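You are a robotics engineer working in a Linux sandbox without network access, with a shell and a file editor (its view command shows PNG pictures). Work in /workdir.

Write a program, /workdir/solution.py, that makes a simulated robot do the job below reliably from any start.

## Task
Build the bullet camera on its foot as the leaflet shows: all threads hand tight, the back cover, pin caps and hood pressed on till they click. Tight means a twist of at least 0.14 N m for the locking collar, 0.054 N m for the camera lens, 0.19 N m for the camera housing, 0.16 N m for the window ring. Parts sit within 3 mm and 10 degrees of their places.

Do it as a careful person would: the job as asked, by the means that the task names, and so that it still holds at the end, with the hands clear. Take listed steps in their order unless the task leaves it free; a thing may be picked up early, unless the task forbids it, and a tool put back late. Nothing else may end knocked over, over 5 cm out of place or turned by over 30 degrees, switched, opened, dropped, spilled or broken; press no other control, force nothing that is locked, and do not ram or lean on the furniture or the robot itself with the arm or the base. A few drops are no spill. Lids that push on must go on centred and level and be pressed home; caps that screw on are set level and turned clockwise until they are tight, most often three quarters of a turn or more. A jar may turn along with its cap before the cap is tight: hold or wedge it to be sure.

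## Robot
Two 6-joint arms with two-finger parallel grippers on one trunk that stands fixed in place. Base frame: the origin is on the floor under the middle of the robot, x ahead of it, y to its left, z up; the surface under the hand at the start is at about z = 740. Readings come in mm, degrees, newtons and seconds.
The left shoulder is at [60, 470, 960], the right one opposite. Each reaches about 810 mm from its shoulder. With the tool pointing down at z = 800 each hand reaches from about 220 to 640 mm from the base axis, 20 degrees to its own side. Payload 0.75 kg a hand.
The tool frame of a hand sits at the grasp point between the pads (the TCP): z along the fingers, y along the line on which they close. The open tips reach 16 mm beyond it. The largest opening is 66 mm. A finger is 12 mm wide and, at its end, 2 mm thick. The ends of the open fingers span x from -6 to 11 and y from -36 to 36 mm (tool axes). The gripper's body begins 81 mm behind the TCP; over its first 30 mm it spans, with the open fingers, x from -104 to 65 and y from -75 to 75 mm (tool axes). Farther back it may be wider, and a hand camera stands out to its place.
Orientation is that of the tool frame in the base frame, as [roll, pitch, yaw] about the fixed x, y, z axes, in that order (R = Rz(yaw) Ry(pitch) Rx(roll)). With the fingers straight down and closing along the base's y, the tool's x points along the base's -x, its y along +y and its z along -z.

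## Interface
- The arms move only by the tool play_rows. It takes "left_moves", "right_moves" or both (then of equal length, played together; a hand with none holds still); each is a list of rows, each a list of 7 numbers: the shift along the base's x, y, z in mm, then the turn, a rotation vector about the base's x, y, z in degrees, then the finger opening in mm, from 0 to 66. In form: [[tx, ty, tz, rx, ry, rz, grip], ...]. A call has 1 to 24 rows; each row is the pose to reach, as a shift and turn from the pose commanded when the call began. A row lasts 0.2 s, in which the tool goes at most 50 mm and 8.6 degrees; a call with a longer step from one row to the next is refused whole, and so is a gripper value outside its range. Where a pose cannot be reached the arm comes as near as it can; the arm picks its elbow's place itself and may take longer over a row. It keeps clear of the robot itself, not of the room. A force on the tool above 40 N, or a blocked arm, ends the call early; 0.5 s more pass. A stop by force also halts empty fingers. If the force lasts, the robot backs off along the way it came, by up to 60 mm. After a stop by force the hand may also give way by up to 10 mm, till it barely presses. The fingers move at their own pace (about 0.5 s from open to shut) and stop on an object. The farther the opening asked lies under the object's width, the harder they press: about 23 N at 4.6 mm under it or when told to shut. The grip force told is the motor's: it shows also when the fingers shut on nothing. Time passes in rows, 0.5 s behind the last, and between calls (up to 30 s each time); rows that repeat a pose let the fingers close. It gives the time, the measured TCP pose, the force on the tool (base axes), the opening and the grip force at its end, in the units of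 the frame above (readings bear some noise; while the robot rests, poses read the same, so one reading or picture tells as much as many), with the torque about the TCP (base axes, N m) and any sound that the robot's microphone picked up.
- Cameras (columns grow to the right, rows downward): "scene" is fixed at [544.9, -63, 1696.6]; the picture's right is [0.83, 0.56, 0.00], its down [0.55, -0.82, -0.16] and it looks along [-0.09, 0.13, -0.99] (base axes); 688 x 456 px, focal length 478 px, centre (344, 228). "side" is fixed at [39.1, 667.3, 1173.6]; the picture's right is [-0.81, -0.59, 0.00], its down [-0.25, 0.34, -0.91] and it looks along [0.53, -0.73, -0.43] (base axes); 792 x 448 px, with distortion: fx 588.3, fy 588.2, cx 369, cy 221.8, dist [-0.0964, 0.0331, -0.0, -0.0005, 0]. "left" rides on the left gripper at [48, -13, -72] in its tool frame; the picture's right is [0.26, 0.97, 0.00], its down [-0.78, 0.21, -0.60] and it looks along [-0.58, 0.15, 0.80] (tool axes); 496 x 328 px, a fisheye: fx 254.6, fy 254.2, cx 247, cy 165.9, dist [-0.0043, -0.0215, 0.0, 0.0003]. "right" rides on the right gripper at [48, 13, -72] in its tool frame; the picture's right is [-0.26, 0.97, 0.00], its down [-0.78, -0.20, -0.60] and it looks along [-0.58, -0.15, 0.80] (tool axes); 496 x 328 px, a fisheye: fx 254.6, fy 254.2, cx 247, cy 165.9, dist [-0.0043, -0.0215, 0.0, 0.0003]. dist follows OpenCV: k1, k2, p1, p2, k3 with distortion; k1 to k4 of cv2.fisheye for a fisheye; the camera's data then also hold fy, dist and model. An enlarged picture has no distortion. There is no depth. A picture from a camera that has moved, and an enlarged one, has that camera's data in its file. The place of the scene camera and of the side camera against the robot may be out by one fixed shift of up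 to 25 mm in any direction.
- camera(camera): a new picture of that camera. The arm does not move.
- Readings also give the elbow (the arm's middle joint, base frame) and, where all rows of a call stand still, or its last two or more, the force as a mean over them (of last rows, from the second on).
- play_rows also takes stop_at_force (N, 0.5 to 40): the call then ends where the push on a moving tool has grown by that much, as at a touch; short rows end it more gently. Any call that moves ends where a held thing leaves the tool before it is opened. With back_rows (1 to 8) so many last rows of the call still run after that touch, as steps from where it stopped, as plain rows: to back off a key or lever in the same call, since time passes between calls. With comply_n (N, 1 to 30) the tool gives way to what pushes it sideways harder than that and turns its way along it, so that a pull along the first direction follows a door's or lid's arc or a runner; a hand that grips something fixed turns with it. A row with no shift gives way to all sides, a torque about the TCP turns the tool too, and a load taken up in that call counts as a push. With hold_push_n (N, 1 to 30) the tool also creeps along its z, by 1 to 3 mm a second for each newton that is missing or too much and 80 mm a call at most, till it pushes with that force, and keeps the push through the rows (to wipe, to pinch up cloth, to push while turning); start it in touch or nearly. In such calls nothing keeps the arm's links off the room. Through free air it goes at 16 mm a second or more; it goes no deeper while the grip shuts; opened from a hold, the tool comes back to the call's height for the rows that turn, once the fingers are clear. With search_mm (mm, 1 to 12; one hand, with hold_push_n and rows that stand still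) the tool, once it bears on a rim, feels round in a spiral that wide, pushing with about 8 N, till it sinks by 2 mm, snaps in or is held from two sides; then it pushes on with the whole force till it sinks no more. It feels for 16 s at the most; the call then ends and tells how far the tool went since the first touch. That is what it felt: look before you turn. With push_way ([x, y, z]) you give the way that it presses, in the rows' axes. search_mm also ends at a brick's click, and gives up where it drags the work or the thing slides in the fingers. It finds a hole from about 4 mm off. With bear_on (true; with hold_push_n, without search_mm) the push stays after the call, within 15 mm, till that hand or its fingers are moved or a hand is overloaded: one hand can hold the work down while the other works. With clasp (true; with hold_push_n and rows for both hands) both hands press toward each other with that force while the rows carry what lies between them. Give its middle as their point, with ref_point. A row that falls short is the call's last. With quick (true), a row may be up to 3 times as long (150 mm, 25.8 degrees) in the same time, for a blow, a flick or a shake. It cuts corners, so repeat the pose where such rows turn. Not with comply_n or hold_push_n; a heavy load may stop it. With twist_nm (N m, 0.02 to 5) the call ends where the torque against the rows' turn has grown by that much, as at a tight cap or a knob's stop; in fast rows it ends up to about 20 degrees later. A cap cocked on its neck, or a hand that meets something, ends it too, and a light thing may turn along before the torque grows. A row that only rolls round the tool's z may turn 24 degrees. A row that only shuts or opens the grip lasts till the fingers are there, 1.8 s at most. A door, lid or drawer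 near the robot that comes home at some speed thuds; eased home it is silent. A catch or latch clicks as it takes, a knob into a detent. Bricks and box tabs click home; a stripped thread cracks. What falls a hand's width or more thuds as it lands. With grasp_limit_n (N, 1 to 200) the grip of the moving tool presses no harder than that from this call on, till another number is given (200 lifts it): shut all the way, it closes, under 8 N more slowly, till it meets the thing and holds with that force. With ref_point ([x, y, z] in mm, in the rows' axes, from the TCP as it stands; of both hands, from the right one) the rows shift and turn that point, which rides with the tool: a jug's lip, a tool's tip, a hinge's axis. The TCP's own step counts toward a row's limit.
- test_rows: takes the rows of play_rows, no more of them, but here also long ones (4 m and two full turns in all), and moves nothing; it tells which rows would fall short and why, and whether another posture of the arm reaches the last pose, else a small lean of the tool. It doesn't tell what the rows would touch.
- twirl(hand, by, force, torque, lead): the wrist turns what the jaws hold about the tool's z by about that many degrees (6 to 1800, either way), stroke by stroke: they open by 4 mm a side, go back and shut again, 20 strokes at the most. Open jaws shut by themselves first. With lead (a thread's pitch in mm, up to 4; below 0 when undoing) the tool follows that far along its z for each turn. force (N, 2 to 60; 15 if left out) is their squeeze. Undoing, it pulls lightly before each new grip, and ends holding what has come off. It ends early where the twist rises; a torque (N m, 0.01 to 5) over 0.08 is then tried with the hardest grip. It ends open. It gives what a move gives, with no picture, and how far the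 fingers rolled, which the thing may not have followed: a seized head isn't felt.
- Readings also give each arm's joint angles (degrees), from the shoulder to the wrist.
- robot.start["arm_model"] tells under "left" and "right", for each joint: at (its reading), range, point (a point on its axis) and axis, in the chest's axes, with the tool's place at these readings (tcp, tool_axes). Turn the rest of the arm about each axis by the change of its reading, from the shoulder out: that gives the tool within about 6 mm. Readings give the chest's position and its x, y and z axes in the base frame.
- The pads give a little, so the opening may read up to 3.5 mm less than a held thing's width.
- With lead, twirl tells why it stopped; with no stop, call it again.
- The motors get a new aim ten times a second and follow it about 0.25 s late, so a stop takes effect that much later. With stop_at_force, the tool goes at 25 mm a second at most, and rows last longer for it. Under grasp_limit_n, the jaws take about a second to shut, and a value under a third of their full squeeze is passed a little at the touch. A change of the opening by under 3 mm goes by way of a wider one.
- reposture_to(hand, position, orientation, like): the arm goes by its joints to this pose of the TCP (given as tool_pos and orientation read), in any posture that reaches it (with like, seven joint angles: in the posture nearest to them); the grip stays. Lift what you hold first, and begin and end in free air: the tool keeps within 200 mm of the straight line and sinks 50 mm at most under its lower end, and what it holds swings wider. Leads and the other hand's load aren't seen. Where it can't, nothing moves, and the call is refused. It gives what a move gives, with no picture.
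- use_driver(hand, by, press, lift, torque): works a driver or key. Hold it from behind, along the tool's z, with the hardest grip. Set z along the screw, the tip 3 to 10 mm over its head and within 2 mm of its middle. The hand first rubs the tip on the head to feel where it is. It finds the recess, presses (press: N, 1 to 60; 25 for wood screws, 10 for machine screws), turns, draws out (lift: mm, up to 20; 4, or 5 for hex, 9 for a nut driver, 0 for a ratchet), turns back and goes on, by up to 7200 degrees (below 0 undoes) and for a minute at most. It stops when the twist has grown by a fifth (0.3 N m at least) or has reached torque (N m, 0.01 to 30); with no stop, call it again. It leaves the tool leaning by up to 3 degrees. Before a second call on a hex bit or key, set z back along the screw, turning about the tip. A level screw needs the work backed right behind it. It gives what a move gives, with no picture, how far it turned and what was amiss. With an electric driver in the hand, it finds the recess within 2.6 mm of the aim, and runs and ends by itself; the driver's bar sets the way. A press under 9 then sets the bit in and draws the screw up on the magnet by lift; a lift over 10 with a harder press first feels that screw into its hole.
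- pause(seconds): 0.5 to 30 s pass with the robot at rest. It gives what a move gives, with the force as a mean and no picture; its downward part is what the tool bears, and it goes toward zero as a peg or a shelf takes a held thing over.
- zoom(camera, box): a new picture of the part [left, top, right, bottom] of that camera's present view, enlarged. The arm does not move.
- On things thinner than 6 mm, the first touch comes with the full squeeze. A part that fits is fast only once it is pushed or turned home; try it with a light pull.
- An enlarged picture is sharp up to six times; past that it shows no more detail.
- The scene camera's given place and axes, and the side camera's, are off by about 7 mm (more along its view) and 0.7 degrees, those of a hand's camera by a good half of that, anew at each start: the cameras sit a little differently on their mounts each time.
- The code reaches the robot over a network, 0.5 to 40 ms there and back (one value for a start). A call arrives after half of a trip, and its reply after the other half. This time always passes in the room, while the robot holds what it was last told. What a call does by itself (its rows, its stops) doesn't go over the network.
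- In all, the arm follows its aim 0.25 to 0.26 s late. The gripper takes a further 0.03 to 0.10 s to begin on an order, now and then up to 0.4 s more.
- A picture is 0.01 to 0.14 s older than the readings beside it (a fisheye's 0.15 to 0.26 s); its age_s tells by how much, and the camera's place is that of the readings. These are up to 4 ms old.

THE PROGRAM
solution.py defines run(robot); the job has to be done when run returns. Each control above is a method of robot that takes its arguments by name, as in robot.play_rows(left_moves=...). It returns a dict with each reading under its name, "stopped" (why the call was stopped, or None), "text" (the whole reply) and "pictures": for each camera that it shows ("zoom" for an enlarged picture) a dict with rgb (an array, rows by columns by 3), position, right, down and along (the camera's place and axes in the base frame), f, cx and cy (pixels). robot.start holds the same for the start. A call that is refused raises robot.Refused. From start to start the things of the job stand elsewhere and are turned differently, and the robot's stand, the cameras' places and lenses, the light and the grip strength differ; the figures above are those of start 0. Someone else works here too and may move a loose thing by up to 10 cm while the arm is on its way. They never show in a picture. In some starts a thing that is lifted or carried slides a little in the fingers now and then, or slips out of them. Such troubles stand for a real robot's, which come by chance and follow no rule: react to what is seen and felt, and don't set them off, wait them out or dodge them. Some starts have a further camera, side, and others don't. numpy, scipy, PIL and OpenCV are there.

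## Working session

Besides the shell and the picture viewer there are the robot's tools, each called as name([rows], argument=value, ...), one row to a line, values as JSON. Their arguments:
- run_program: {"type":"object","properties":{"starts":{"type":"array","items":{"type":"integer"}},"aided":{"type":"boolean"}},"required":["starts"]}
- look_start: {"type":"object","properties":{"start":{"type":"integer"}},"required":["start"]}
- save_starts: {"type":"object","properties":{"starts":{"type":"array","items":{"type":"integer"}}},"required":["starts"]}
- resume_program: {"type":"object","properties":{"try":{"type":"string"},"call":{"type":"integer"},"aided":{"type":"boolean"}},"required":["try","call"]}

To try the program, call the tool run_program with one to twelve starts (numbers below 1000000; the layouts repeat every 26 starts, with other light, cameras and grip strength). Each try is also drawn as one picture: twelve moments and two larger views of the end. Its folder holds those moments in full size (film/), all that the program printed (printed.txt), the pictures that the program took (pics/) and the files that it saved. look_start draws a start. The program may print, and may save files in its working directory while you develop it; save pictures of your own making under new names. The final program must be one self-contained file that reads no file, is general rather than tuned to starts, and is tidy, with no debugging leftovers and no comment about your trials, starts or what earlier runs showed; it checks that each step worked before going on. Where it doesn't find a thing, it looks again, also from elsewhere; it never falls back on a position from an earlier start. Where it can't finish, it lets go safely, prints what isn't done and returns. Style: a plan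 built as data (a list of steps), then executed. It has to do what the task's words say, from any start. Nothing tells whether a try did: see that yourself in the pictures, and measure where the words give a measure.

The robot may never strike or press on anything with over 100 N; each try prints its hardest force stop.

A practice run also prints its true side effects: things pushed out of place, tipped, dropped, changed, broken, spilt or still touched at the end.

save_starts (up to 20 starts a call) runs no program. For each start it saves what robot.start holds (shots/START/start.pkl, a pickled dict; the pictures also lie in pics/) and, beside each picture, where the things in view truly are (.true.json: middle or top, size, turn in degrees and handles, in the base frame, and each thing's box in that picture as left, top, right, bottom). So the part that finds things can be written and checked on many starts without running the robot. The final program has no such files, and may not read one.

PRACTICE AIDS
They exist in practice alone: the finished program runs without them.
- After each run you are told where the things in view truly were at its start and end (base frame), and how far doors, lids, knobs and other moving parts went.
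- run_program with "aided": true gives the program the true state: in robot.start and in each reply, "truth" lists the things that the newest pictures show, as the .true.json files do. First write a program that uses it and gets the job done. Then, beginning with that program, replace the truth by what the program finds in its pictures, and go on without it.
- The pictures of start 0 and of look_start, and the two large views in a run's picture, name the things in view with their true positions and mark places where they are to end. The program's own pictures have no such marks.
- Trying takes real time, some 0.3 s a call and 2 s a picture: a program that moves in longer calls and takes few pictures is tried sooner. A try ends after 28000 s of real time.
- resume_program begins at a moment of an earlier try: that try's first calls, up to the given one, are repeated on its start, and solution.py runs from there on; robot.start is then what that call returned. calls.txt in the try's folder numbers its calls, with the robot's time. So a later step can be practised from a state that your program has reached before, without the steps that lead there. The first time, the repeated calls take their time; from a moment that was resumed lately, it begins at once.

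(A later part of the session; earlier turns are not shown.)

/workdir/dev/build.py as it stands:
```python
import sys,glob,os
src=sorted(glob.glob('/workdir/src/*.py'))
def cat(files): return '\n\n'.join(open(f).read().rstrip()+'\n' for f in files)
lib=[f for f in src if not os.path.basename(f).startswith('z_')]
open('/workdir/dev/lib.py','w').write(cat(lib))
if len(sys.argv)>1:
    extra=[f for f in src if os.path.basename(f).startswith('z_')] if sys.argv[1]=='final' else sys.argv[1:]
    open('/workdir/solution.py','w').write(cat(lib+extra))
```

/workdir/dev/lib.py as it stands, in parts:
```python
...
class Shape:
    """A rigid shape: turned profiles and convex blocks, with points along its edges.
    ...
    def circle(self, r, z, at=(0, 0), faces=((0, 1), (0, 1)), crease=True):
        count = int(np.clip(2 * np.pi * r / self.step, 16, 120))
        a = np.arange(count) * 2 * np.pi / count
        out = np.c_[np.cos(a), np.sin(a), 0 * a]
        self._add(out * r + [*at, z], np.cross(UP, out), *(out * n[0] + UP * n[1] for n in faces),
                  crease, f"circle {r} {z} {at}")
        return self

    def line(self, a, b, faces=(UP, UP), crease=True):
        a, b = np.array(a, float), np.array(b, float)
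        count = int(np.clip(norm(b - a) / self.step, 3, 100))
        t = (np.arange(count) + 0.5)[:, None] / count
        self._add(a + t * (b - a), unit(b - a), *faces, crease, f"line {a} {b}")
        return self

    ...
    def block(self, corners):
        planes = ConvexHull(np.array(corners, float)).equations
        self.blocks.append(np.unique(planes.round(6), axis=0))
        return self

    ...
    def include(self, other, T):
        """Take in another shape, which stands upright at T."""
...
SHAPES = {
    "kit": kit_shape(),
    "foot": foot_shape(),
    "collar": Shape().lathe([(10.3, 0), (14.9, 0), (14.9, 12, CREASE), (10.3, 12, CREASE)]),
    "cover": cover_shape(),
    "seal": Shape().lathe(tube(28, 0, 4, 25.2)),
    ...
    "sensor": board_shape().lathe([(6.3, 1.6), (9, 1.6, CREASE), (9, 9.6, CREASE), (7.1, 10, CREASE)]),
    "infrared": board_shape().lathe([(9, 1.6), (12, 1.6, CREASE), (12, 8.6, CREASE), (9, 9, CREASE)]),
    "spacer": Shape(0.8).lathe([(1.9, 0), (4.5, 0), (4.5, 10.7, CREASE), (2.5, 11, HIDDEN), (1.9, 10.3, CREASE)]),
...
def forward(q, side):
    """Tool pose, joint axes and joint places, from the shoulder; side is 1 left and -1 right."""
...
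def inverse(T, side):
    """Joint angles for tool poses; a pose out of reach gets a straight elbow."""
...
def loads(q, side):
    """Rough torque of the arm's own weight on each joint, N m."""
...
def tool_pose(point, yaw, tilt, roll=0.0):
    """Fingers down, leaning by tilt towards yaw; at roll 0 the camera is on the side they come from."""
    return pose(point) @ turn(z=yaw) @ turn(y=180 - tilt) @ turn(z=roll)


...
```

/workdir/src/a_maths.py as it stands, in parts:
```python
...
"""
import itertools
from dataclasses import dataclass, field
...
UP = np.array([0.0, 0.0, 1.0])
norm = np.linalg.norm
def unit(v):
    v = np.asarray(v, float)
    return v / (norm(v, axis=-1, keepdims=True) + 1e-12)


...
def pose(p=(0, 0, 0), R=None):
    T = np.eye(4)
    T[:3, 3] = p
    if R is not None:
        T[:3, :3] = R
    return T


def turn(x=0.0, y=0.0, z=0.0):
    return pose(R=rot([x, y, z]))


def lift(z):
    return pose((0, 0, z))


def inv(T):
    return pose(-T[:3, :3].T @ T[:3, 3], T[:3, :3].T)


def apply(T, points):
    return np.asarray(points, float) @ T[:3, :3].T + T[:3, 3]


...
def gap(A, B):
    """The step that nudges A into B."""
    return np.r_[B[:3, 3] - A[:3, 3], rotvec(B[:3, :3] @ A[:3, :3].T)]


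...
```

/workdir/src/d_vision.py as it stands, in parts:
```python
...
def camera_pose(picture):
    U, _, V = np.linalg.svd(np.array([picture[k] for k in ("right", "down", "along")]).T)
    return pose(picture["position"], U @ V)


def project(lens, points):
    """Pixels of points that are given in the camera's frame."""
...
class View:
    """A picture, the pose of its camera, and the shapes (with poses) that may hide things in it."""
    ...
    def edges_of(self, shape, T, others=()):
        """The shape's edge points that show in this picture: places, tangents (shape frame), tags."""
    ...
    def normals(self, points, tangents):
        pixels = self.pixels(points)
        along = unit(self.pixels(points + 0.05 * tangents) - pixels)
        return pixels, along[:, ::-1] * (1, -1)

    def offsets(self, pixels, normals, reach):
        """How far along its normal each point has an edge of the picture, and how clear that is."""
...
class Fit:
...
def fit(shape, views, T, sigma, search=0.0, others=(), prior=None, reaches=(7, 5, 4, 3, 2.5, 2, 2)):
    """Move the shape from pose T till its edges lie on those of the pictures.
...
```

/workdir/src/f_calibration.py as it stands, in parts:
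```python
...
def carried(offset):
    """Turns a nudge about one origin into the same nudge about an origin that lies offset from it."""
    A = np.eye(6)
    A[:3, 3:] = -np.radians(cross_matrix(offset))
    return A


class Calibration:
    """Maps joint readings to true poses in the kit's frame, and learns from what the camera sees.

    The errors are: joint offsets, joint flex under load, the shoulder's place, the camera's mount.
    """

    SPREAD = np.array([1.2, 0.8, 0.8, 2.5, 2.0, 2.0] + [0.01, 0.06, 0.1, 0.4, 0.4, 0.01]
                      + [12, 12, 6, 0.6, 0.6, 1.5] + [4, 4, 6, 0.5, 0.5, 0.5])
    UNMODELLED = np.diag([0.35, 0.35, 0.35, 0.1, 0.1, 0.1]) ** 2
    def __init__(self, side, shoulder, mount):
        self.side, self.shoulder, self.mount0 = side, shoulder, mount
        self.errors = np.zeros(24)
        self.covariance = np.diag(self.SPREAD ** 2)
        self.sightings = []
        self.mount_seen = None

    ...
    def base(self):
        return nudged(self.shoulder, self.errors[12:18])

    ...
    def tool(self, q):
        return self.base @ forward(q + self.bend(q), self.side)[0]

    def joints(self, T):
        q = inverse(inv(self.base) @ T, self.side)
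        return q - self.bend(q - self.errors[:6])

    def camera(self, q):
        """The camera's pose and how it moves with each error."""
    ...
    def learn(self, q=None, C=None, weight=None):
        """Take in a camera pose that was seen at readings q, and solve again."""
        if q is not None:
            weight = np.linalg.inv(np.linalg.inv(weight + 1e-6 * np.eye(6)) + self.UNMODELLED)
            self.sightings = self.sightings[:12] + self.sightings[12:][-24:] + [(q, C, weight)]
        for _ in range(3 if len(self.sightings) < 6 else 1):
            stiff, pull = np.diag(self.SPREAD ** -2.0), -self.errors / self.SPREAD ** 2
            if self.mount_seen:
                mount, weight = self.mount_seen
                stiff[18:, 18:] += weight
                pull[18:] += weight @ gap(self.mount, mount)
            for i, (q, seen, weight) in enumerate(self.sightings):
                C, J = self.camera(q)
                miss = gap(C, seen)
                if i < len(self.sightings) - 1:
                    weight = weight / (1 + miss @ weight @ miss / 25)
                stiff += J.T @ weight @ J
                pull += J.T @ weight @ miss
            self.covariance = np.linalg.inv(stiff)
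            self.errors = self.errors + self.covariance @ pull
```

```bash
cd /workdir && sed -i 's/^import itertools$/import functools\nimport itertools/' src/a_maths.py && python - <<'E'
import re
s=open('src/f_calibration.py').read()
s=s.replace("self.mount_seen = None","self.mounts_seen = []")
s=s.replace("""            if self.mount_seen:
                mount, weight = self.mount_seen
""","""            for mount, weight in self.mounts_seen:
""")
s=s.replace('''class Calibration:''','''def locate(view, shape, doubt, search=0.0, reaches=(7, 5, 4, 3, 2.5, 2, 2)):
    """The pose of the view's camera, from a shape that stands at the origin of the view's frame."""
    A = carried(-view.T[:3, 3])
    found = fit(shape, [view], pose(), A @ doubt @ A.T, search, reaches=reaches)
    return Fit(inv(found.T) @ view.T, found.share, found.count, A.T @ found.weight @ A)


class Calibration:''')
open('src/f_calibration.py','w').write(s)
E
cat > src/g_gripper.py <<'E'
# ---------------------------------------------------------------- the gripper, in its tool frame

GRIP = np.array([3.8, 0.0, 12.5])           # where the pads take hold
WIDEST = 66.0


@functools.lru_cache(None)
def gripper_shape(opening, padding=0.0):
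    s = Shape()
    for side in (-1, 1):
        tip = itertools.product((-1.1 - padding, 8.7 + padding), (-padding, 2 + padding), [15 + padding])
        root = itertools.product((-17 - padding, 18 + padding), (4.4 - padding, 21.4 + padding), [-30])
        s.block([(x, side * (opening / 2 + y), z) for x, y, z in (*tip, *root)])
    for side in (-1, 1):
        s.box((-26, 30), side * (opening / 2 + np.array([4, 28])), (-75, -30), edges=False)
    s.box((-30, 20), (-77, 77), (-100, -72), edges=False)
    if not padding:
        s.box((20, 66), (-25, 25), (-110, -64), edges=False)
        s.box((-115, -25), (-25, 25), (-140, -95), edges=False)
        s.box((-32, 32), (-35, 35), (-260, -100), edges=False)
    return s


def finger_edges(opening):
    s = Shape(1.2)
    seen = (unit((1, 0, -1)),) * 2
    for side in (-1, 1):
        for a, b in (((-1.1, 0, 15), (-16.95, 4.47, -30)), ((-1.1, 0, 15), (8.7, 0, 15)),
                     ((8.7, 1.97, 15), (18.02, 21.35, -30))):
            s.line(*((x, side * (opening / 2 + y), z) for x, y, z in (a, b)), seen)
    return s


def grasp_pose(height, yaw, tilt):
    """The tool's pose in the frame of a part that it holds at that height of its axis."""
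    return tool_pose((0, 0, height), yaw, tilt) @ pose(-GRIP)


def clearances(shape, T, points):
    """For each block of the shape at T, a lower bound of its distance to the points."""
    local = apply(inv(T), points)
    return np.array([(local @ planes[:, :3].T + planes[:, 3]).max(1).min(initial=99.0) for planes in shape.blocks])
E
cat > src/h_arm.py <<'E'
# ---------------------------------------------------------------- one arm

PLAY = np.array([0.15, 0.8, 0.58, 0.22, 0.23, 0.3])     # how far friction lets each joint trail its aim
DROOP = np.array([0, 0.16, 0.16, 0, 0, 0])              # degrees of sag for each N m
RISE = 22.0                                             # a descent this long takes up all play


class Trouble(Exception):
    """A step did not work out."""


class Arm:
    """Moves one arm in the kit's frame, allowing for the sag and the play of its joints."""

    def __init__(self, robot, hand):
        self.robot, self.hand, self.side = robot, hand, 1 if hand == "left" else -1
        self.shoulder = pose((60, 470 * self.side, 960))
        self.note(robot.start)
        self.mount0 = inv(self.read) @ inv(self.shoulder) @ camera_pose(robot.start["pictures"][hand])
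        self.model = Calibration(self.side, self.shoulder, self.mount0)
        self.command = forward(self.q - self.sag(self.q), self.side)[0]
        self.opening = WIDEST
        self.held = None

    def note(self, reply):
        self.reply = reply
        R = Rotation.from_euler("xyz", self.reading("orientation"), degrees=True).as_matrix()
        self.read = inv(self.shoulder) @ pose(self.reading("tool_pos"), R)
        self.q = inverse(self.read, self.side)
        self.width = float(self.reading("grip_width"))

    def reading(self, name):
        return np.array(self.reply[f"{self.hand}_{name}"], float)

    def sag(self, q):
        return DROOP * loads(q, self.side)

    @property
    def T(self):
        return self.model.tool(self.q)

    @property
    def lead(self):
        """How far each joint's aim is ahead of the joint, its sag aside."""
        return inverse(self.command, self.side) - self.q + self.sag(self.q)

    def play(self, commands, openings=None, **options):
        """Play commanded poses (from the shoulder) as rows; returns why it was stopped, if it was."""
        openings = [self.opening] * len(commands) if openings is None else openings
        for first in range(0, len(commands), 20):
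            part = slice(first, first + 20)
            rows = [[*map(float, gap(self.command, T)), float(opening)]
                    for T, opening in zip(commands[part], openings[part])]
            self.note(self.robot.play_rows(**{f"{self.hand}_moves": rows}, **options))
            self.command, self.opening = commands[part][-1], openings[part][-1]
            if self.reply["stopped"]:
                self.command = forward(self.q - self.sag(self.q), self.side)[0]
                return self.reply["stopped"]
        return None

    def shift(self, *steps, **options):
        """Rows that only shift, each given from the present command in the kit's axes."""
        to_base = self.model.base[:3, :3].T
        return self.play([pose(to_base @ step) @ self.command for step in steps], **options)

    def aims(self, path, lead=None):
        """Commands that take the joints along a path, each pulled through its play."""
        lead = np.clip(self.lead, -PLAY, PLAY) if lead is None else lead
        aims = []
        for before, q in zip([self.q, *path], path):
            lead = np.clip(lead + 6 * (q - before), -PLAY, PLAY)
            aims.append(q - self.sag(q) + lead)
        return list(forward(np.array(aims), self.side)[0])

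    def follow(self, path, pace=1.0, **options):
        """Go along a path of joint readings, gathering speed and losing it gently."""
        path = np.array([self.q, *path])
        dense = np.vstack([np.linspace(a, b, 12, endpoint=False) for a, b in zip(path, path[1:])] + [path[-1:]])
        poses = forward(dense, self.side)[0]
        steps = np.array([gap(A, B) for A, B in zip(poses, poses[1:])])
        way = np.r_[0, np.cumsum(np.maximum(norm(steps[:, :3], axis=1) / 34, norm(steps[:, 3:], axis=1) / 6.5) + 1e-9)]
        count = int(np.ceil(way[-1] / pace)) + 2
        speed = np.minimum(np.minimum(np.arange(1, count + 1), np.arange(count, 0, -1)), 3)
        marks = np.cumsum(speed) / speed.sum() * way[-1]
        rows = np.stack([np.interp(marks, way, joint) for joint in dense.T], 1)
        return self.play(self.aims(list(rows)), **options)

    def heal(self):
        """In free air no joint trails by much more than its play: correct the command held in mind."""
        lead = np.clip(self.lead, -1.3 * PLAY - 0.3, 1.3 * PLAY + 0.3)
        self.command = forward(self.q - self.sag(self.q) + lead, self.side)[0]

    def grip(self, opening, **options):
        return self.play([self.command], [opening], **options)

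    def miss(self, goal, point):
        return goal - apply(self.T, point)

    def settle(self, goal, point=GRIP, within=0.25, tries=5):
        """Bring a point of the tool to the goal, always by the same way down, so that play repeats."""
        aside = 6 * unit(np.cross(UP, goal - self.model.base[:3, 3]))
        for _ in range(tries):
            miss = self.miss(goal, point)
            self.shift(miss * (1, 1, 0) + aside + UP * (RISE + max(miss[2], 0)),
                       *(miss + UP * z for z in (RISE, RISE / 2, 4, 1, 0)))
            miss = self.miss(goal, point)
            if norm(miss * (1, 1, 0.3)) < within:
                break
        return miss

    def view(self, around=None, size=40.0):
        """A picture of the hand's camera, enlarged round a point of the kit's frame if one is given."""
        if around is None:
            picture = self.robot.camera(camera=self.hand)["pictures"][self.hand]
        else:
            lens = self.robot.start["pictures"][self.hand]
            point = apply(inv(self.T @ self.model.mount), around)
            limits = np.array(lens["rgb"].shape[1::-1])
            half = float(np.clip(lens["f"] * size / norm(point), 28, limits.min() / 2))
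            middle = np.clip(project(lens, point), half, limits - half)
            box = [float(v) for v in (*(middle - half), *(middle + half))]
            picture = self.robot.zoom(camera=self.hand, box=box)["pictures"]["zoom"]
        self.read = inv(self.shoulder) @ camera_pose(picture) @ inv(self.mount0)
        self.q = inverse(self.read, self.side)
        view = View(picture, self.T @ self.model.mount, [(gripper_shape(round(self.width), 0.8), self.T)])
        view.q, view.width = self.q, self.width
        return view

    def sight_fingers(self):
        """Learn from the fingers' edges how the camera sits on the gripper."""
        view = self.view(apply(self.T, (0, 0, -2)), 50)
        view.screens, shape, mount = [], finger_edges(self.width), self.model.mount
        doubt = self.model.covariance[18:, 18:] + np.diag([1, 1, 1, 0.1, 0.1, 0.1]) ** 2
        found = []
        for depth in (0, -5, 5, -10, 10):
            view.T = mount @ lift(depth)
            found.append(locate(view, shape, doubt, 14, (12, 9, 6, 4, 3, 2.5, 2, 2)))
            if found[-1].share > 0.8:
                break
        best = max(found, key=lambda f: f.share)
        if best.share > 0.55:
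            self.model.mounts_seen.append((best.T, best.weight / 2))
            self.model.learn()
        return best
E
cat > dev/exp.py <<'E'


# ---- dev helpers
import pickle,sys,time,traceback
np.set_printoptions(linewidth=200,suppress=True,precision=2)
NAME={'sealing ring':'seal','power board':'power','sensor board':'sensor','infrared board':'infrared','short spacer':'spacer','locking collar':'collar','back cover':'cover','camera lens':'lens','pin cap':'cap','camera housing':'housing','window ring':'window','sun hood':'hood'}
def log(*a):
    with open('log.txt','a') as f: print(*[round(x,2) if isinstance(x,float) else x for x in a],file=f)
_n=[0]
def snap(view,items,name=''):
    im=np.ascontiguousarray(view.rgb.copy())
    for k,(s,T) in enumerate(items):
        p,t,g=view.edges_of(s,T,[o for j,o in enumerate(items) if j!=k])
        if not len(p): continue
        u,n=view.normals(apply(T,p),t@T[:3,:3].T); o,c=view.offsets(u,n,2)
        for q,oo,cc in zip(u,o,c):
            cv2.circle(im,(int(round(q[0]*8)),int(round(q[1]*8))),5,(0,255,0) if cc>0 and abs(oo)<1.3 else (255,0,255),-1,cv2.LINE_AA,3)
    _n[0]+=1; cv2.imwrite(f'v{_n[0]:03d}_{name}.jpg',im[...,::-1],[1,92])
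    with open('views.pkl','ab') as f: pickle.dump((_n[0],name,dict(view.lens,rgb=view.rgb),view.T,getattr(view,'q',None),getattr(view,'width',None),[T for s,T in view.screens],[T for s,T in items]),f)
def truth_of(reply,K):
    out=[]
    for t in reply.get('truth',[]):
        if t['name'] in NAME:
            out.append((NAME[t['name']],pose(np.array([*t['centre'][:2],t['foot_top_z'][0]])-K)@turn(z=t['yaw']+90),t['tilt']))
    return out
def kit_origin(robot):
    return np.array([t for t in robot.start['truth'] if t['name']=='sensor board'][0]['centre'])-[395,255,763]+[530,20,750.]
E
cat > dev/x_a.py <<'E'
W=Shape().include(SHAPES['kit'],pose()).include(SHAPES['foot'],pose())
for n,at in(('seal',(45,231,8)),('power',(-45,235,8)),('sensor',(-135,235,8)),('infrared',(-135,155,8))): W.include(SHAPES[n],pose(at))
def go(arm,T,**kw):
    r=arm.follow([arm.model.joints(T)],**kw); arm.heal(); return r
def sight(arm,first=False,name=''):
    v=arm.view(); C=v.T; doubt=arm.model.doubt(v.q); best=None
    for roll in ((0,-2.5,2.5,-5,5) if first else (0,)):
        v.T=C@turn(z=roll)
        f=locate(v,W,doubt*4,40 if first else 8,(10,8,6,5,4,3,2.5,2,2))
        if best is None or f.share>best.share: best=f
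        if f.share>.75: break
    if best.share>.5: arm.model.learn(v.q,best.T,best.weight)
    log('sight',arm.hand,best.share,best.count,gap(C,best.T)); v.T=best.T; snap(v,[(W,pose())],'sight')
def heading(arm,p): 
    d=np.array(p)[:2]-arm.model.base[:2,3]; return np.degrees(np.arctan2(d[1],d[0]))
def need_tilt(arm,p,dyaw=0,j3=32):
    for t in range(0,60,2):
        if all(arm.model.joints(pose(p)@lift(z)@grasp_pose(0,heading(arm,p)+s*dyaw,t))[2]>j3 for z in (0,35) for s in (-1,1)): return t
def setup(robot,hands):
    K=kit_origin(robot); arms={h:Arm(robot,h) for h in('left','right')}
    for a in arms.values():
        a.model=Calibration(a.side,pose(-K)@a.shoulder,a.mount0)
        T=tool_pose([330,a.side*400,1000],0,0)
        a.note(robot.reposture_to(hand=a.hand,position=list(T[:3,3]),orientation=[180,0,180])); a.command=inv(a.shoulder)@T
    for h in hands:
        a=arms[h]; s=a.side; park=a.q
        for i,(p,yaw,tilt,g) in enumerate([((-190,s*110,190),-s*10,0,66),((-120,s*120,150),-s*55,0,40),((-130,s*20,140),-s*10,15,66),((-40,s*170,130),-s*70,15,66),((-10,s*10,110),-s*45,None,66)]):
            a.opening=g
            if tilt is None: tilt=need_tilt(a,p); yaw=heading(a,p)
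            go(a,tool_pose(p,yaw,tilt)); a.shift(np.zeros(3))
            if i<2: f=a.sight_fingers(); log('fingers',f.share,a.model.errors[18:])
            sight(a,i<2)
        log('errors',a.model.errors)
        if len(hands)>1: a.follow([park])
    return K,arms
def run(robot):
    try: run2(robot)
    except Exception: log(traceback.format_exc())
def run2(robot):
    K,arms=setup(robot,['left']); a=arms['left']
    tilt=need_tilt(a,(0,0,70),35); h=heading(a,(0,0,0)); log('tilt',tilt,h)
    for P,dy in(((0,0,100),0),((0,0,130),-30),((-100,100,110),0)):
        P=np.array(P,float); G=grasp_pose(0,h+dy,tilt)
        go(a,pose(P)@lift(35)@G); log('arrive',gap(a.T,pose(P)@lift(35)@G),a.lead)
        for k in range(4): log(' settle',a.settle(P,tries=1))
        for k in range(1,5):
            a.shift(-UP*1.5,-UP*3); log(' down',a.miss(P-UP*3*k,GRIP))
        P0=apply(a.T,GRIP); T0=a.T
        for z in (1,2,4,8,16):
            a.play(a.aims([a.model.joints(lift(z)@T0)])); log(' up',z,a.miss(P0+UP*z,GRIP),gap(a.T,T0)[3:])
    P=np.array([0,0,100.])
    go(a,pose(P)@lift(35)@grasp_pose(0,h+35,tilt)); a.settle(P)
    for rep in range(2):
        for y in list(range(28,-36,-7))+list(range(-28,36,7)):
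            T=pose(P)@grasp_pose(0,h+y,tilt)
            a.play(a.aims([a.model.joints(T)])); log(' stroke',y,a.miss(P,GRIP),gap(a.T,T)[3:],a.reading('force'),a.reading('moment'))
E
python dev/build.py dev/exp.py dev/x_a.py && python -c "import solution"
```

```text
(no output)
```

run_program(starts=[2,18], aided=true)

```text
start 2: the program ran to its end; ended at 40 s after 37 calls; force stops 0; side effects: none; picture: runs/012_start2/film.png
truly, at the start (base frame, mm): sealing ring middle [575.0, 251.0, 760.0], turned -90.0 degrees; power board middle [485.0, 255.0, 763.0], turned -90.0 degrees; sensor board middle [395.0, 255.0, 763.0], turned -90.0 degrees; infrared board middle [395.0, 175.0, 762.0], turned -90.0 degrees; short spacer middle [354.0, 287.0, 755.0], turned 67.0 degrees; short spacer middle [610.0, -89.0, 755.0], turned -68.0 degrees; short spacer middle [491.0, -38.0, 755.0], turned -168.0 degrees; short spacer middle [353.0, 65.0, 755.0], turned -36.0 degrees; locking collar middle [538.0, -119.0, 756.0], turned -149.0 degrees; back cover middle [613.0, 113.0, 788.0], turned -88.0 degrees; camera lens middle [463.0, -140.0, 763.0], turned 60.0 degrees; pin cap middle [340.0, -168.0, 756.0], turned -104.0 degrees; pin cap middle [455.0, 31.0, 756.0], turned 123.0 degrees; camera housing middle [325.0, -219.0, 777.0], turned 92.0 degrees; window ring middle [322.0, -39.0, 758.0], turned 133.0 degrees; sun hood middle [562.0, -191.0, 773.0], turned -105.0 degrees
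truly, at the end (base frame, mm): sealing ring middle [575.0, 251.0, 760.0], turned -90.0 degrees; power board middle [485.0, 255.0, 763.0], turned -90.0 degrees; sensor board middle [395.0, 255.0, 763.0], turned -90.0 degrees; infrared board middle [395.0, 175.0, 762.0], turned -90.0 degrees; short spacer middle [354.0, 287.0, 755.0], turned 67.0 degrees; short spacer middle [610.0, -89.0, 755.0], turned -68.0 degrees; short spacer middle [491.0, -38.0, 755.0], turned -168.0 degrees; short spacer middle [353.0, 65.0, 755.0], turned -36.0 degrees; locking collar middle [538.0, -119.0, 756.0], turned -149.0 degrees; back cover middle [613.0, 113.0, 788.0], turned -88.0 degrees; camera lens middle [463.0, -140.0, 763.0], turned 60.0 degrees; pin cap middle [340.0, -168.0, 756.0], turned -104.0 degrees; pin cap middle [455.0, 31.0, 756.0], turned 123.0 degrees; camera housing middle [325.0, -219.0, 777.0], turned 92.0 degrees; window ring middle [322.0, -39.0, 758.0], turned 133.0 degrees; sun hood middle [562.0, -191.0, 773.0], turned -105.0 degrees

start 18: the program ran to its end; ended at 66 s after 57 calls; force stops 0; side effects: none; picture: runs/012_start18/film.png
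truly, at the start (base frame, mm): sealing ring middle [575.0, 151.0, 760.0], turned -90.0 degrees; power board middle [485.0, 155.0, 763.0], turned -90.0 degrees; sensor board middle [395.0, 155.0, 763.0], turned -90.0 degrees; infrared board middle [395.0, 75.0, 762.0], turned -90.0 degrees; locking collar middle [455.0, -87.0, 756.0], turned -102.0 degrees; back cover middle [433.0, 238.0, 778.0], turned 83.0 degrees; camera lens middle [542.0, -373.0, 763.0], turned -88.0 degrees; pin cap middle [437.0, 82.0, 756.0], turned 178.0 degrees; pin cap middle [344.0, -109.0, 756.0], turned -46.0 degrees; camera housing middle [575.0, 10.0, 777.0], turned -7.0 degrees; window ring middle [566.0, -253.0, 758.0], turned 13.0 degrees; sun hood middle [327.0, -201.0, 773.0], turned 158.0 degrees; camera kit board middle [480.0, -80.0, 752.0], turned -90.0 degrees; camera foot middle [530.0, -80.0, 771.0], turned -90.0 degrees
truly, at the end (base frame, mm): sealing ring middle [575.0, 151.0, 760.0], turned -90.0 degrees; power board middle [485.0, 155.0, 763.0], turned -90.0 degrees; sensor board middle [395.0, 155.0, 763.0], turned -90.0 degrees; infrared board middle [395.0, 75.0, 762.0], turned -90.0 degrees; short spacer middle [612.0, -46.0, 755.0], turned 77.0 degrees; short spacer middle [650.0, -63.0, 744.0], turned -93.0 degrees; short spacer middle [647.0, -201.0, 745.0], turned -21.0 degrees; short spacer middle [493.0, -403.0, 745.0], turned -48.0 degrees; locking collar middle [455.0, -87.0, 756.0], turned -102.0 degrees; back cover middle [433.0, 238.0, 778.0], turned 83.0 degrees; camera lens middle [542.0, -373.0, 763.0], turned -88.0 degrees; pin cap middle [437.0, 82.0, 756.0], turned 178.0 degrees; pin cap middle [344.0, -109.0, 756.0], turned -46.0 degrees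; camera housing middle [575.0, 10.0, 777.0], turned -7.0 degrees; window ring middle [566.0, -253.0, 758.0], turned 13.0 degrees; sun hood middle [327.0, -201.0, 773.0], turned 158.0 degrees
```

```bash
cd /workdir && cat runs/012_start2/log.txt; cat runs/012_start18/log.txt
```

```text
fingers 1.0 [ 0.7  -2.91 -1.8  -0.13 -0.27 -0.23]
sight left 0.77 1340 [-0.91 -2.08 -2.79  1.93 -1.89 -2.4 ]
fingers 1.0 [ 0.66 -2.99 -1.84 -0.14 -0.23 -0.27]
sight left 0.81 1264 [-0.36  0.91 -1.22 -0.18 -0.25  0.03]
sight left 0.79 1273 [ 0.35 -0.14  0.06 -0.08 -0.05  0.04]
sight left 0.87 943 [-1.64 -0.29 -0.72  0.04 -0.33  0.17]
sight left 0.84 467 [-0.2  -0.02 -0.1  -0.1  -0.21  0.02]
errors [ 0.29  0.11  0.24 -2.68 -0.36 -0.94  0.   -0.    0.   -0.02 -0.17 -0.   -1.05 -3.36 -0.15  0.07 -0.09 -0.45  0.65 -3.13 -1.79 -0.22 -0.25 -0.32]
tilt 24 -43.48
arrive [-1.22  0.53 -0.56  0.15  0.11  0.16] [ 0.23 -1.02 -0.1   0.08 -0.31 -0.03]
 settle [ -2.29   2.89 -18.75]
 settle [ 1.06  0.37 -3.77]
 settle [ 0.45  0.66 -3.38]
 settle [-0.01  0.48 -0.47]
 down [ 0.02  0.6  -0.38]
 down [-0.04  0.62 -0.38]
 down [-0.12  0.73 -1.28]
 down [-0.28  0.78 -0.99]
 up 1 [ 1.04 -0.27  1.62] [-0.13 -0.28 -0.07]
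 up 2 [-0.8  -0.35 -0.25] [-0.27  0.24  0.  ]
 up 4 [ 0.15  0.9  -1.18] [0.12 0.02 0.12]
 up 8 [ 0.83 -0.62  1.32] [-0.21 -0.21 -0.06]
 up 16 [-0.2   0.14 -0.18] [-0.15 -0.13 -0.12]
arrive [ 0.73  0.85 -2.09  0.16  0.08  0.2 ] [-0.21  0.92 -0.46  0.1   0.12 -0.19]
 settle [ -5.07  -3.13 -31.85]
 settle [ -5.07  -3.11 -59.3 ]
Traceback (most recent call last):
  File "solution.py", line 886, in run
    try: run2(robot)
         ~~~~^^^^^^^
  File "solution.py", line 894, in run2
    for k in range(4): log(' settle',a.settle(P,tries=1))
                                     ~~~~~~~~^^^^^^^^^^^
  File "solution.py", line 778, in settle
    self.shift(miss * (1, 1, 0) + aside + UP * (RISE + max(miss[2], 0)),
    ~~~~~~~~~~^^^^^^^^^^^^^^^^^^^^^^^^^^^^^^^^^^^^^^^^^^^^^^^^^^^^^^^^^^
  File "solution.py", line 738, in shift
    return self.play([pose(to_base @ step) @ self.command for step in steps], **options)
           ~~~~~~~~~^^^^^^^^^^^^^^^^^^^^^^^^^^^^^^^^^^^^^^^^^^^^^^^^^^^^^^^^^^^^^^^^^^^^
  File "solution.py", line 728, in play
    self.note(self.robot.play_rows(**{f"{self.hand}_moves": rows}, **options))
              ~~~~~~~~~~~~~~~~~~~~^^^^^^^^^^^^^^^^^^^^^^^^^^^^^^^^^^^^^^^^^^^
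Refused: row 2 steps farther than a row can; nothing moved

fingers 0.96 [-4.5   2.36 -4.24 -0.15 -0.55 -0.1 ]
sight left 0.82 1454 [ 4.56  3.64  1.99 -0.19  2.92  1.57]
fingers 1.0 [-4.51  2.33 -4.27 -0.15 -0.53 -0.11]
sight left 0.85 1208 [ 0.24 -0.31 -0.96 -0.03 -0.16  0.04]
sight left 0.84 1164 [ 0.35 -0.01 -0.1  -0.01 -0.06  0.06]
sight left 0.91 921 [-0.24 -0.9   0.08 -0.02 -0.17  0.08]
sight left 0.91 221 [ 0.2   0.48  1.12  0.06 -0.05  0.03]
errors [-0.3   0.09 -0.    2.6   1.41  0.57  0.   -0.01 -0.02 -0.05 -0.14  0.    4.74  1.73 -2.07  0.03 -0.12  0.47 -4.53  2.29 -4.25 -0.17 -0.52 -0.12]
tilt 52 -49.86
arrive [ 0.66  1.86  1.89  0.39 -0.7  -0.22] [-0.21 -1.25  1.05 -0.59 -0.51  0.15]
 settle [ -5.94  -3.5  -22.17]
 settle [ 0.5  -0.46  1.48]
 settle [ 0.12  0.08 -0.74]
 settle [-0.21  0.19 -0.75]
 down [-0.06  0.15 -1.25]
 down [-0.03 -0.4  -0.95]
 down [ 0.38 -0.38  1.49]
 down [ 0.32 -0.53  1.49]
 up 1 [ 1.09 -0.79  2.74] [-0.36 -0.35  0.11]
 up 2 [0.91 1.   1.55] [ 0.05 -0.21  0.39]
 up 4 [1.24 0.08 4.62] [-0.41 -0.26  0.37]
 up 8 [1.26 0.25 5.09] [-0.18 -0.24  0.34]
 up 16 [1.03 1.31 2.38] [ 0.02 -0.34  0.23]
arrive [ 0.46  1.96 -0.8   0.14  0.33  0.47] [-0.25  0.34  0.39  0.21 -0.13 -0.07]
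 settle [-4.82 -2.62 -7.29]
 settle [-0.35 -1.45  6.89]
 settle [-0.04 -0.18  2.24]
 settle [-0.1   0.08 -0.2 ]
 down [ 0.25  0.02 -1.05]
 down [ 0.08  0.94 -4.66]
 down [-0.37  1.47 -8.  ]
 down [ 0.04  1.08 -7.63]
 up 1 [ 0.99  0.8  -2.94] [-0.08  0.01  0.64]
 up 2 [-0.75  0.79 -2.1 ] [0.08 0.26 0.21]
 up 4 [1.17 0.81 0.26] [ 0.03 -0.24  0.35]
 up 8 [ 0.07 -0.28  5.29] [-0.4  -0.1   0.22]
 up 16 [-0.34  0.24  0.5 ] [-0.15  0.37  0.41]
arrive [ 0.5   0.09  1.18 -0.19 -0.44  0.47] [ 0.33 -0.9   0.75 -0.59 -0.32  0.69]
 settle [  2.19   2.65 -44.73]
 settle [ -2.63  -2.71 -42.94]
 settle [ -0.65  -1.03 -42.87]
 settle [ -3.31  -0.6  -44.56]
 down [ -3.55  -0.18 -45.22]
 down [ -3.42   0.06 -44.84]
 down [ -3.59  -0.55 -47.26]
 down [ -2.43   0.08 -48.31]
Traceback (most recent call last):
  File "solution.py", line 886, in run
    try: run2(robot)
         ~~~~^^^^^^^
  File "solution.py", line 899, in run2
    a.play(a.aims([a.model.joints(lift(z)@T0)])); log(' up',z,a.miss(P0+UP*z,GRIP),gap(a.T,T0)[3:])
    ~~~~~~^^^^^^^^^^^^^^^^^^^^^^^^^^^^^^^^^^^^^^
  File "solution.py", line 728, in play
    self.note(self.robot.play_rows(**{f"{self.hand}_moves": rows}, **options))
              ~~~~~~~~~~~~~~~~~~~~^^^^^^^^^^^^^^^^^^^^^^^^^^^^^^^^^^^^^^^^^^^
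Refused: row 1 steps farther than a row can; nothing moved
```

```bash
cd /workdir && python - <<'E'
s=open('/workdir/dev/x_a.py').read()
i=s.index('def run2')
open('/workdir/dev/x_base.py','w').write(s[:i])
open('/workdir/dev/x_a.py','w').write('''
def run2(robot):
    K,arms=setup(robot,['left']); a=arms['left']
    h=heading(a,(0,0,0))
    for P,dy,j3 in(((0,0,100),0,32),((0,0,100),-30,32),((0,0,100),0,45),((0,0,100),25,45),((-100,100,110),0,45)):
        P=np.array(P,float); tilt=need_tilt(a,P,dy,j3)
        if tilt is None: continue
        G=grasp_pose(0,h+dy,tilt)
        go(a,pose(P)@lift(RISE)@G); log('arrive',tilt,a.q,gap(a.T,pose(P)@lift(RISE)@G),a.lead)
        m=a.miss(P,GRIP); a.shift(m*.5,m*.8,m*.95,m); log(' first',a.miss(P,GRIP),a.lead)
        for k in range(3): log(' settle',a.settle(P,tries=1),a.lead)
        for k in range(1,7):
            a.shift(-UP*1,-UP*2); log(' down',a.miss(P-UP*2*k,GRIP),a.lead)
    P=np.array([0,0,100.]); tilt=need_tilt(a,P,30,32)
    go(a,pose(P)@lift(RISE)@grasp_pose(0,h+28,tilt)); m=a.miss(P,GRIP); a.shift(m*.5,m*.8,m*.95,m); a.settle(P)
    for rep in range(1):
        for y in list(range(21,-29,-7))+list(range(-21,29,7)):
            T=pose(P)@grasp_pose(0,h+y,tilt)
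            a.play(a.aims([a.model.joints(T)])); log(' stroke',y,a.miss(P,GRIP),gap(a.T,T)[3:],a.lead,a.reading('force'),a.reading('moment'))
''')
E
python dev/build.py dev/exp.py dev/x_base.py dev/x_a.py && python -c "import solution"
```

```text
(no output)
```

run_program(starts=[18], aided=true)

```text
start 18: the program ran to its end; ended at 115 s after 97 calls; force stops 0; side effects: none; picture: runs/013_start18/film.png
truly, at the start (base frame, mm): sealing ring middle [575.0, 151.0, 760.0], turned -90.0 degrees; power board middle [485.0, 155.0, 763.0], turned -90.0 degrees; sensor board middle [395.0, 155.0, 763.0], turned -90.0 degrees; infrared board middle [395.0, 75.0, 762.0], turned -90.0 degrees; locking collar middle [455.0, -87.0, 756.0], turned -102.0 degrees; back cover middle [433.0, 238.0, 778.0], turned 83.0 degrees; camera lens middle [542.0, -373.0, 763.0], turned -88.0 degrees; pin cap middle [437.0, 82.0, 756.0], turned 178.0 degrees; pin cap middle [344.0, -109.0, 756.0], turned -46.0 degrees; camera housing middle [575.0, 10.0, 777.0], turned -7.0 degrees; window ring middle [566.0, -253.0, 758.0], turned 13.0 degrees; sun hood middle [327.0, -201.0, 773.0], turned 158.0 degrees; camera kit board middle [480.0, -80.0, 752.0], turned -90.0 degrees; camera foot middle [530.0, -80.0, 771.0], turned -90.0 degrees
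truly, at the end (base frame, mm): sealing ring middle [575.0, 151.0, 760.0], turned -90.0 degrees; power board middle [485.0, 155.0, 763.0], turned -90.0 degrees; sensor board middle [395.0, 155.0, 763.0], turned -90.0 degrees; infrared board middle [395.0, 75.0, 762.0], turned -90.0 degrees; short spacer middle [612.0, -46.0, 755.0], turned 77.0 degrees; short spacer middle [650.0, -63.0, 744.0], turned -93.0 degrees; short spacer middle [647.0, -201.0, 745.0], turned -21.0 degrees; short spacer middle [493.0, -403.0, 745.0], turned -48.0 degrees; locking collar middle [455.0, -87.0, 756.0], turned -102.0 degrees; back cover middle [433.0, 238.0, 778.0], turned 83.0 degrees; camera lens middle [542.0, -373.0, 763.0], turned -88.0 degrees; pin cap middle [437.0, 82.0, 756.0], turned 178.0 degrees; pin cap middle [344.0, -109.0, 756.0], turned -46.0 degrees; camera housing middle [575.0, 10.0, 777.0], turned -7.0 degrees; window ring middle [566.0, -253.0, 758.0], turned 13.0 degrees; sun hood middle [327.0, -201.0, 773.0], turned 158.0 degrees
```

run_program(starts=[2], aided=true)

```text
start 2: the program ran to its end; ended at 116 s after 97 calls; force stops 0; side effects: none; picture: runs/014_start2/film.png
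truly, at the start (base frame, mm): sealing ring middle [575.0, 251.0, 760.0], turned -90.0 degrees; power board middle [485.0, 255.0, 763.0], turned -90.0 degrees; sensor board middle [395.0, 255.0, 763.0], turned -90.0 degrees; infrared board middle [395.0, 175.0, 762.0], turned -90.0 degrees; short spacer middle [354.0, 287.0, 755.0], turned 67.0 degrees; short spacer middle [610.0, -89.0, 755.0], turned -68.0 degrees; short spacer middle [491.0, -38.0, 755.0], turned -168.0 degrees; short spacer middle [353.0, 65.0, 755.0], turned -36.0 degrees; locking collar middle [538.0, -119.0, 756.0], turned -149.0 degrees; back cover middle [613.0, 113.0, 788.0], turned -88.0 degrees; camera lens middle [463.0, -140.0, 763.0], turned 60.0 degrees; pin cap middle [340.0, -168.0, 756.0], turned -104.0 degrees; pin cap middle [455.0, 31.0, 756.0], turned 123.0 degrees; camera housing middle [325.0, -219.0, 777.0], turned 92.0 degrees; window ring middle [322.0, -39.0, 758.0], turned 133.0 degrees; sun hood middle [562.0, -191.0, 773.0], turned -105.0 degrees
truly, at the end (base frame, mm): sealing ring middle [575.0, 251.0, 760.0], turned -90.0 degrees; power board middle [485.0, 255.0, 763.0], turned -90.0 degrees; sensor board middle [395.0, 255.0, 763.0], turned -90.0 degrees; infrared board middle [395.0, 175.0, 762.0], turned -90.0 degrees; short spacer middle [354.0, 287.0, 755.0], turned 67.0 degrees; short spacer middle [610.0, -89.0, 755.0], turned -68.0 degrees; short spacer middle [491.0, -38.0, 755.0], turned -168.0 degrees; short spacer middle [353.0, 65.0, 755.0], turned -36.0 degrees; locking collar middle [538.0, -119.0, 756.0], turned -149.0 degrees; back cover middle [613.0, 113.0, 788.0], turned -88.0 degrees; camera lens middle [463.0, -140.0, 763.0], turned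 60.0 degrees; pin cap middle [340.0, -168.0, 756.0], turned -104.0 degrees; pin cap middle [455.0, 31.0, 756.0], turned 123.0 degrees; camera housing middle [325.0, -219.0, 777.0], turned 92.0 degrees; window ring middle [322.0, -39.0, 758.0], turned 133.0 degrees; sun hood middle [562.0, -191.0, 773.0], turned -105.0 degrees
```

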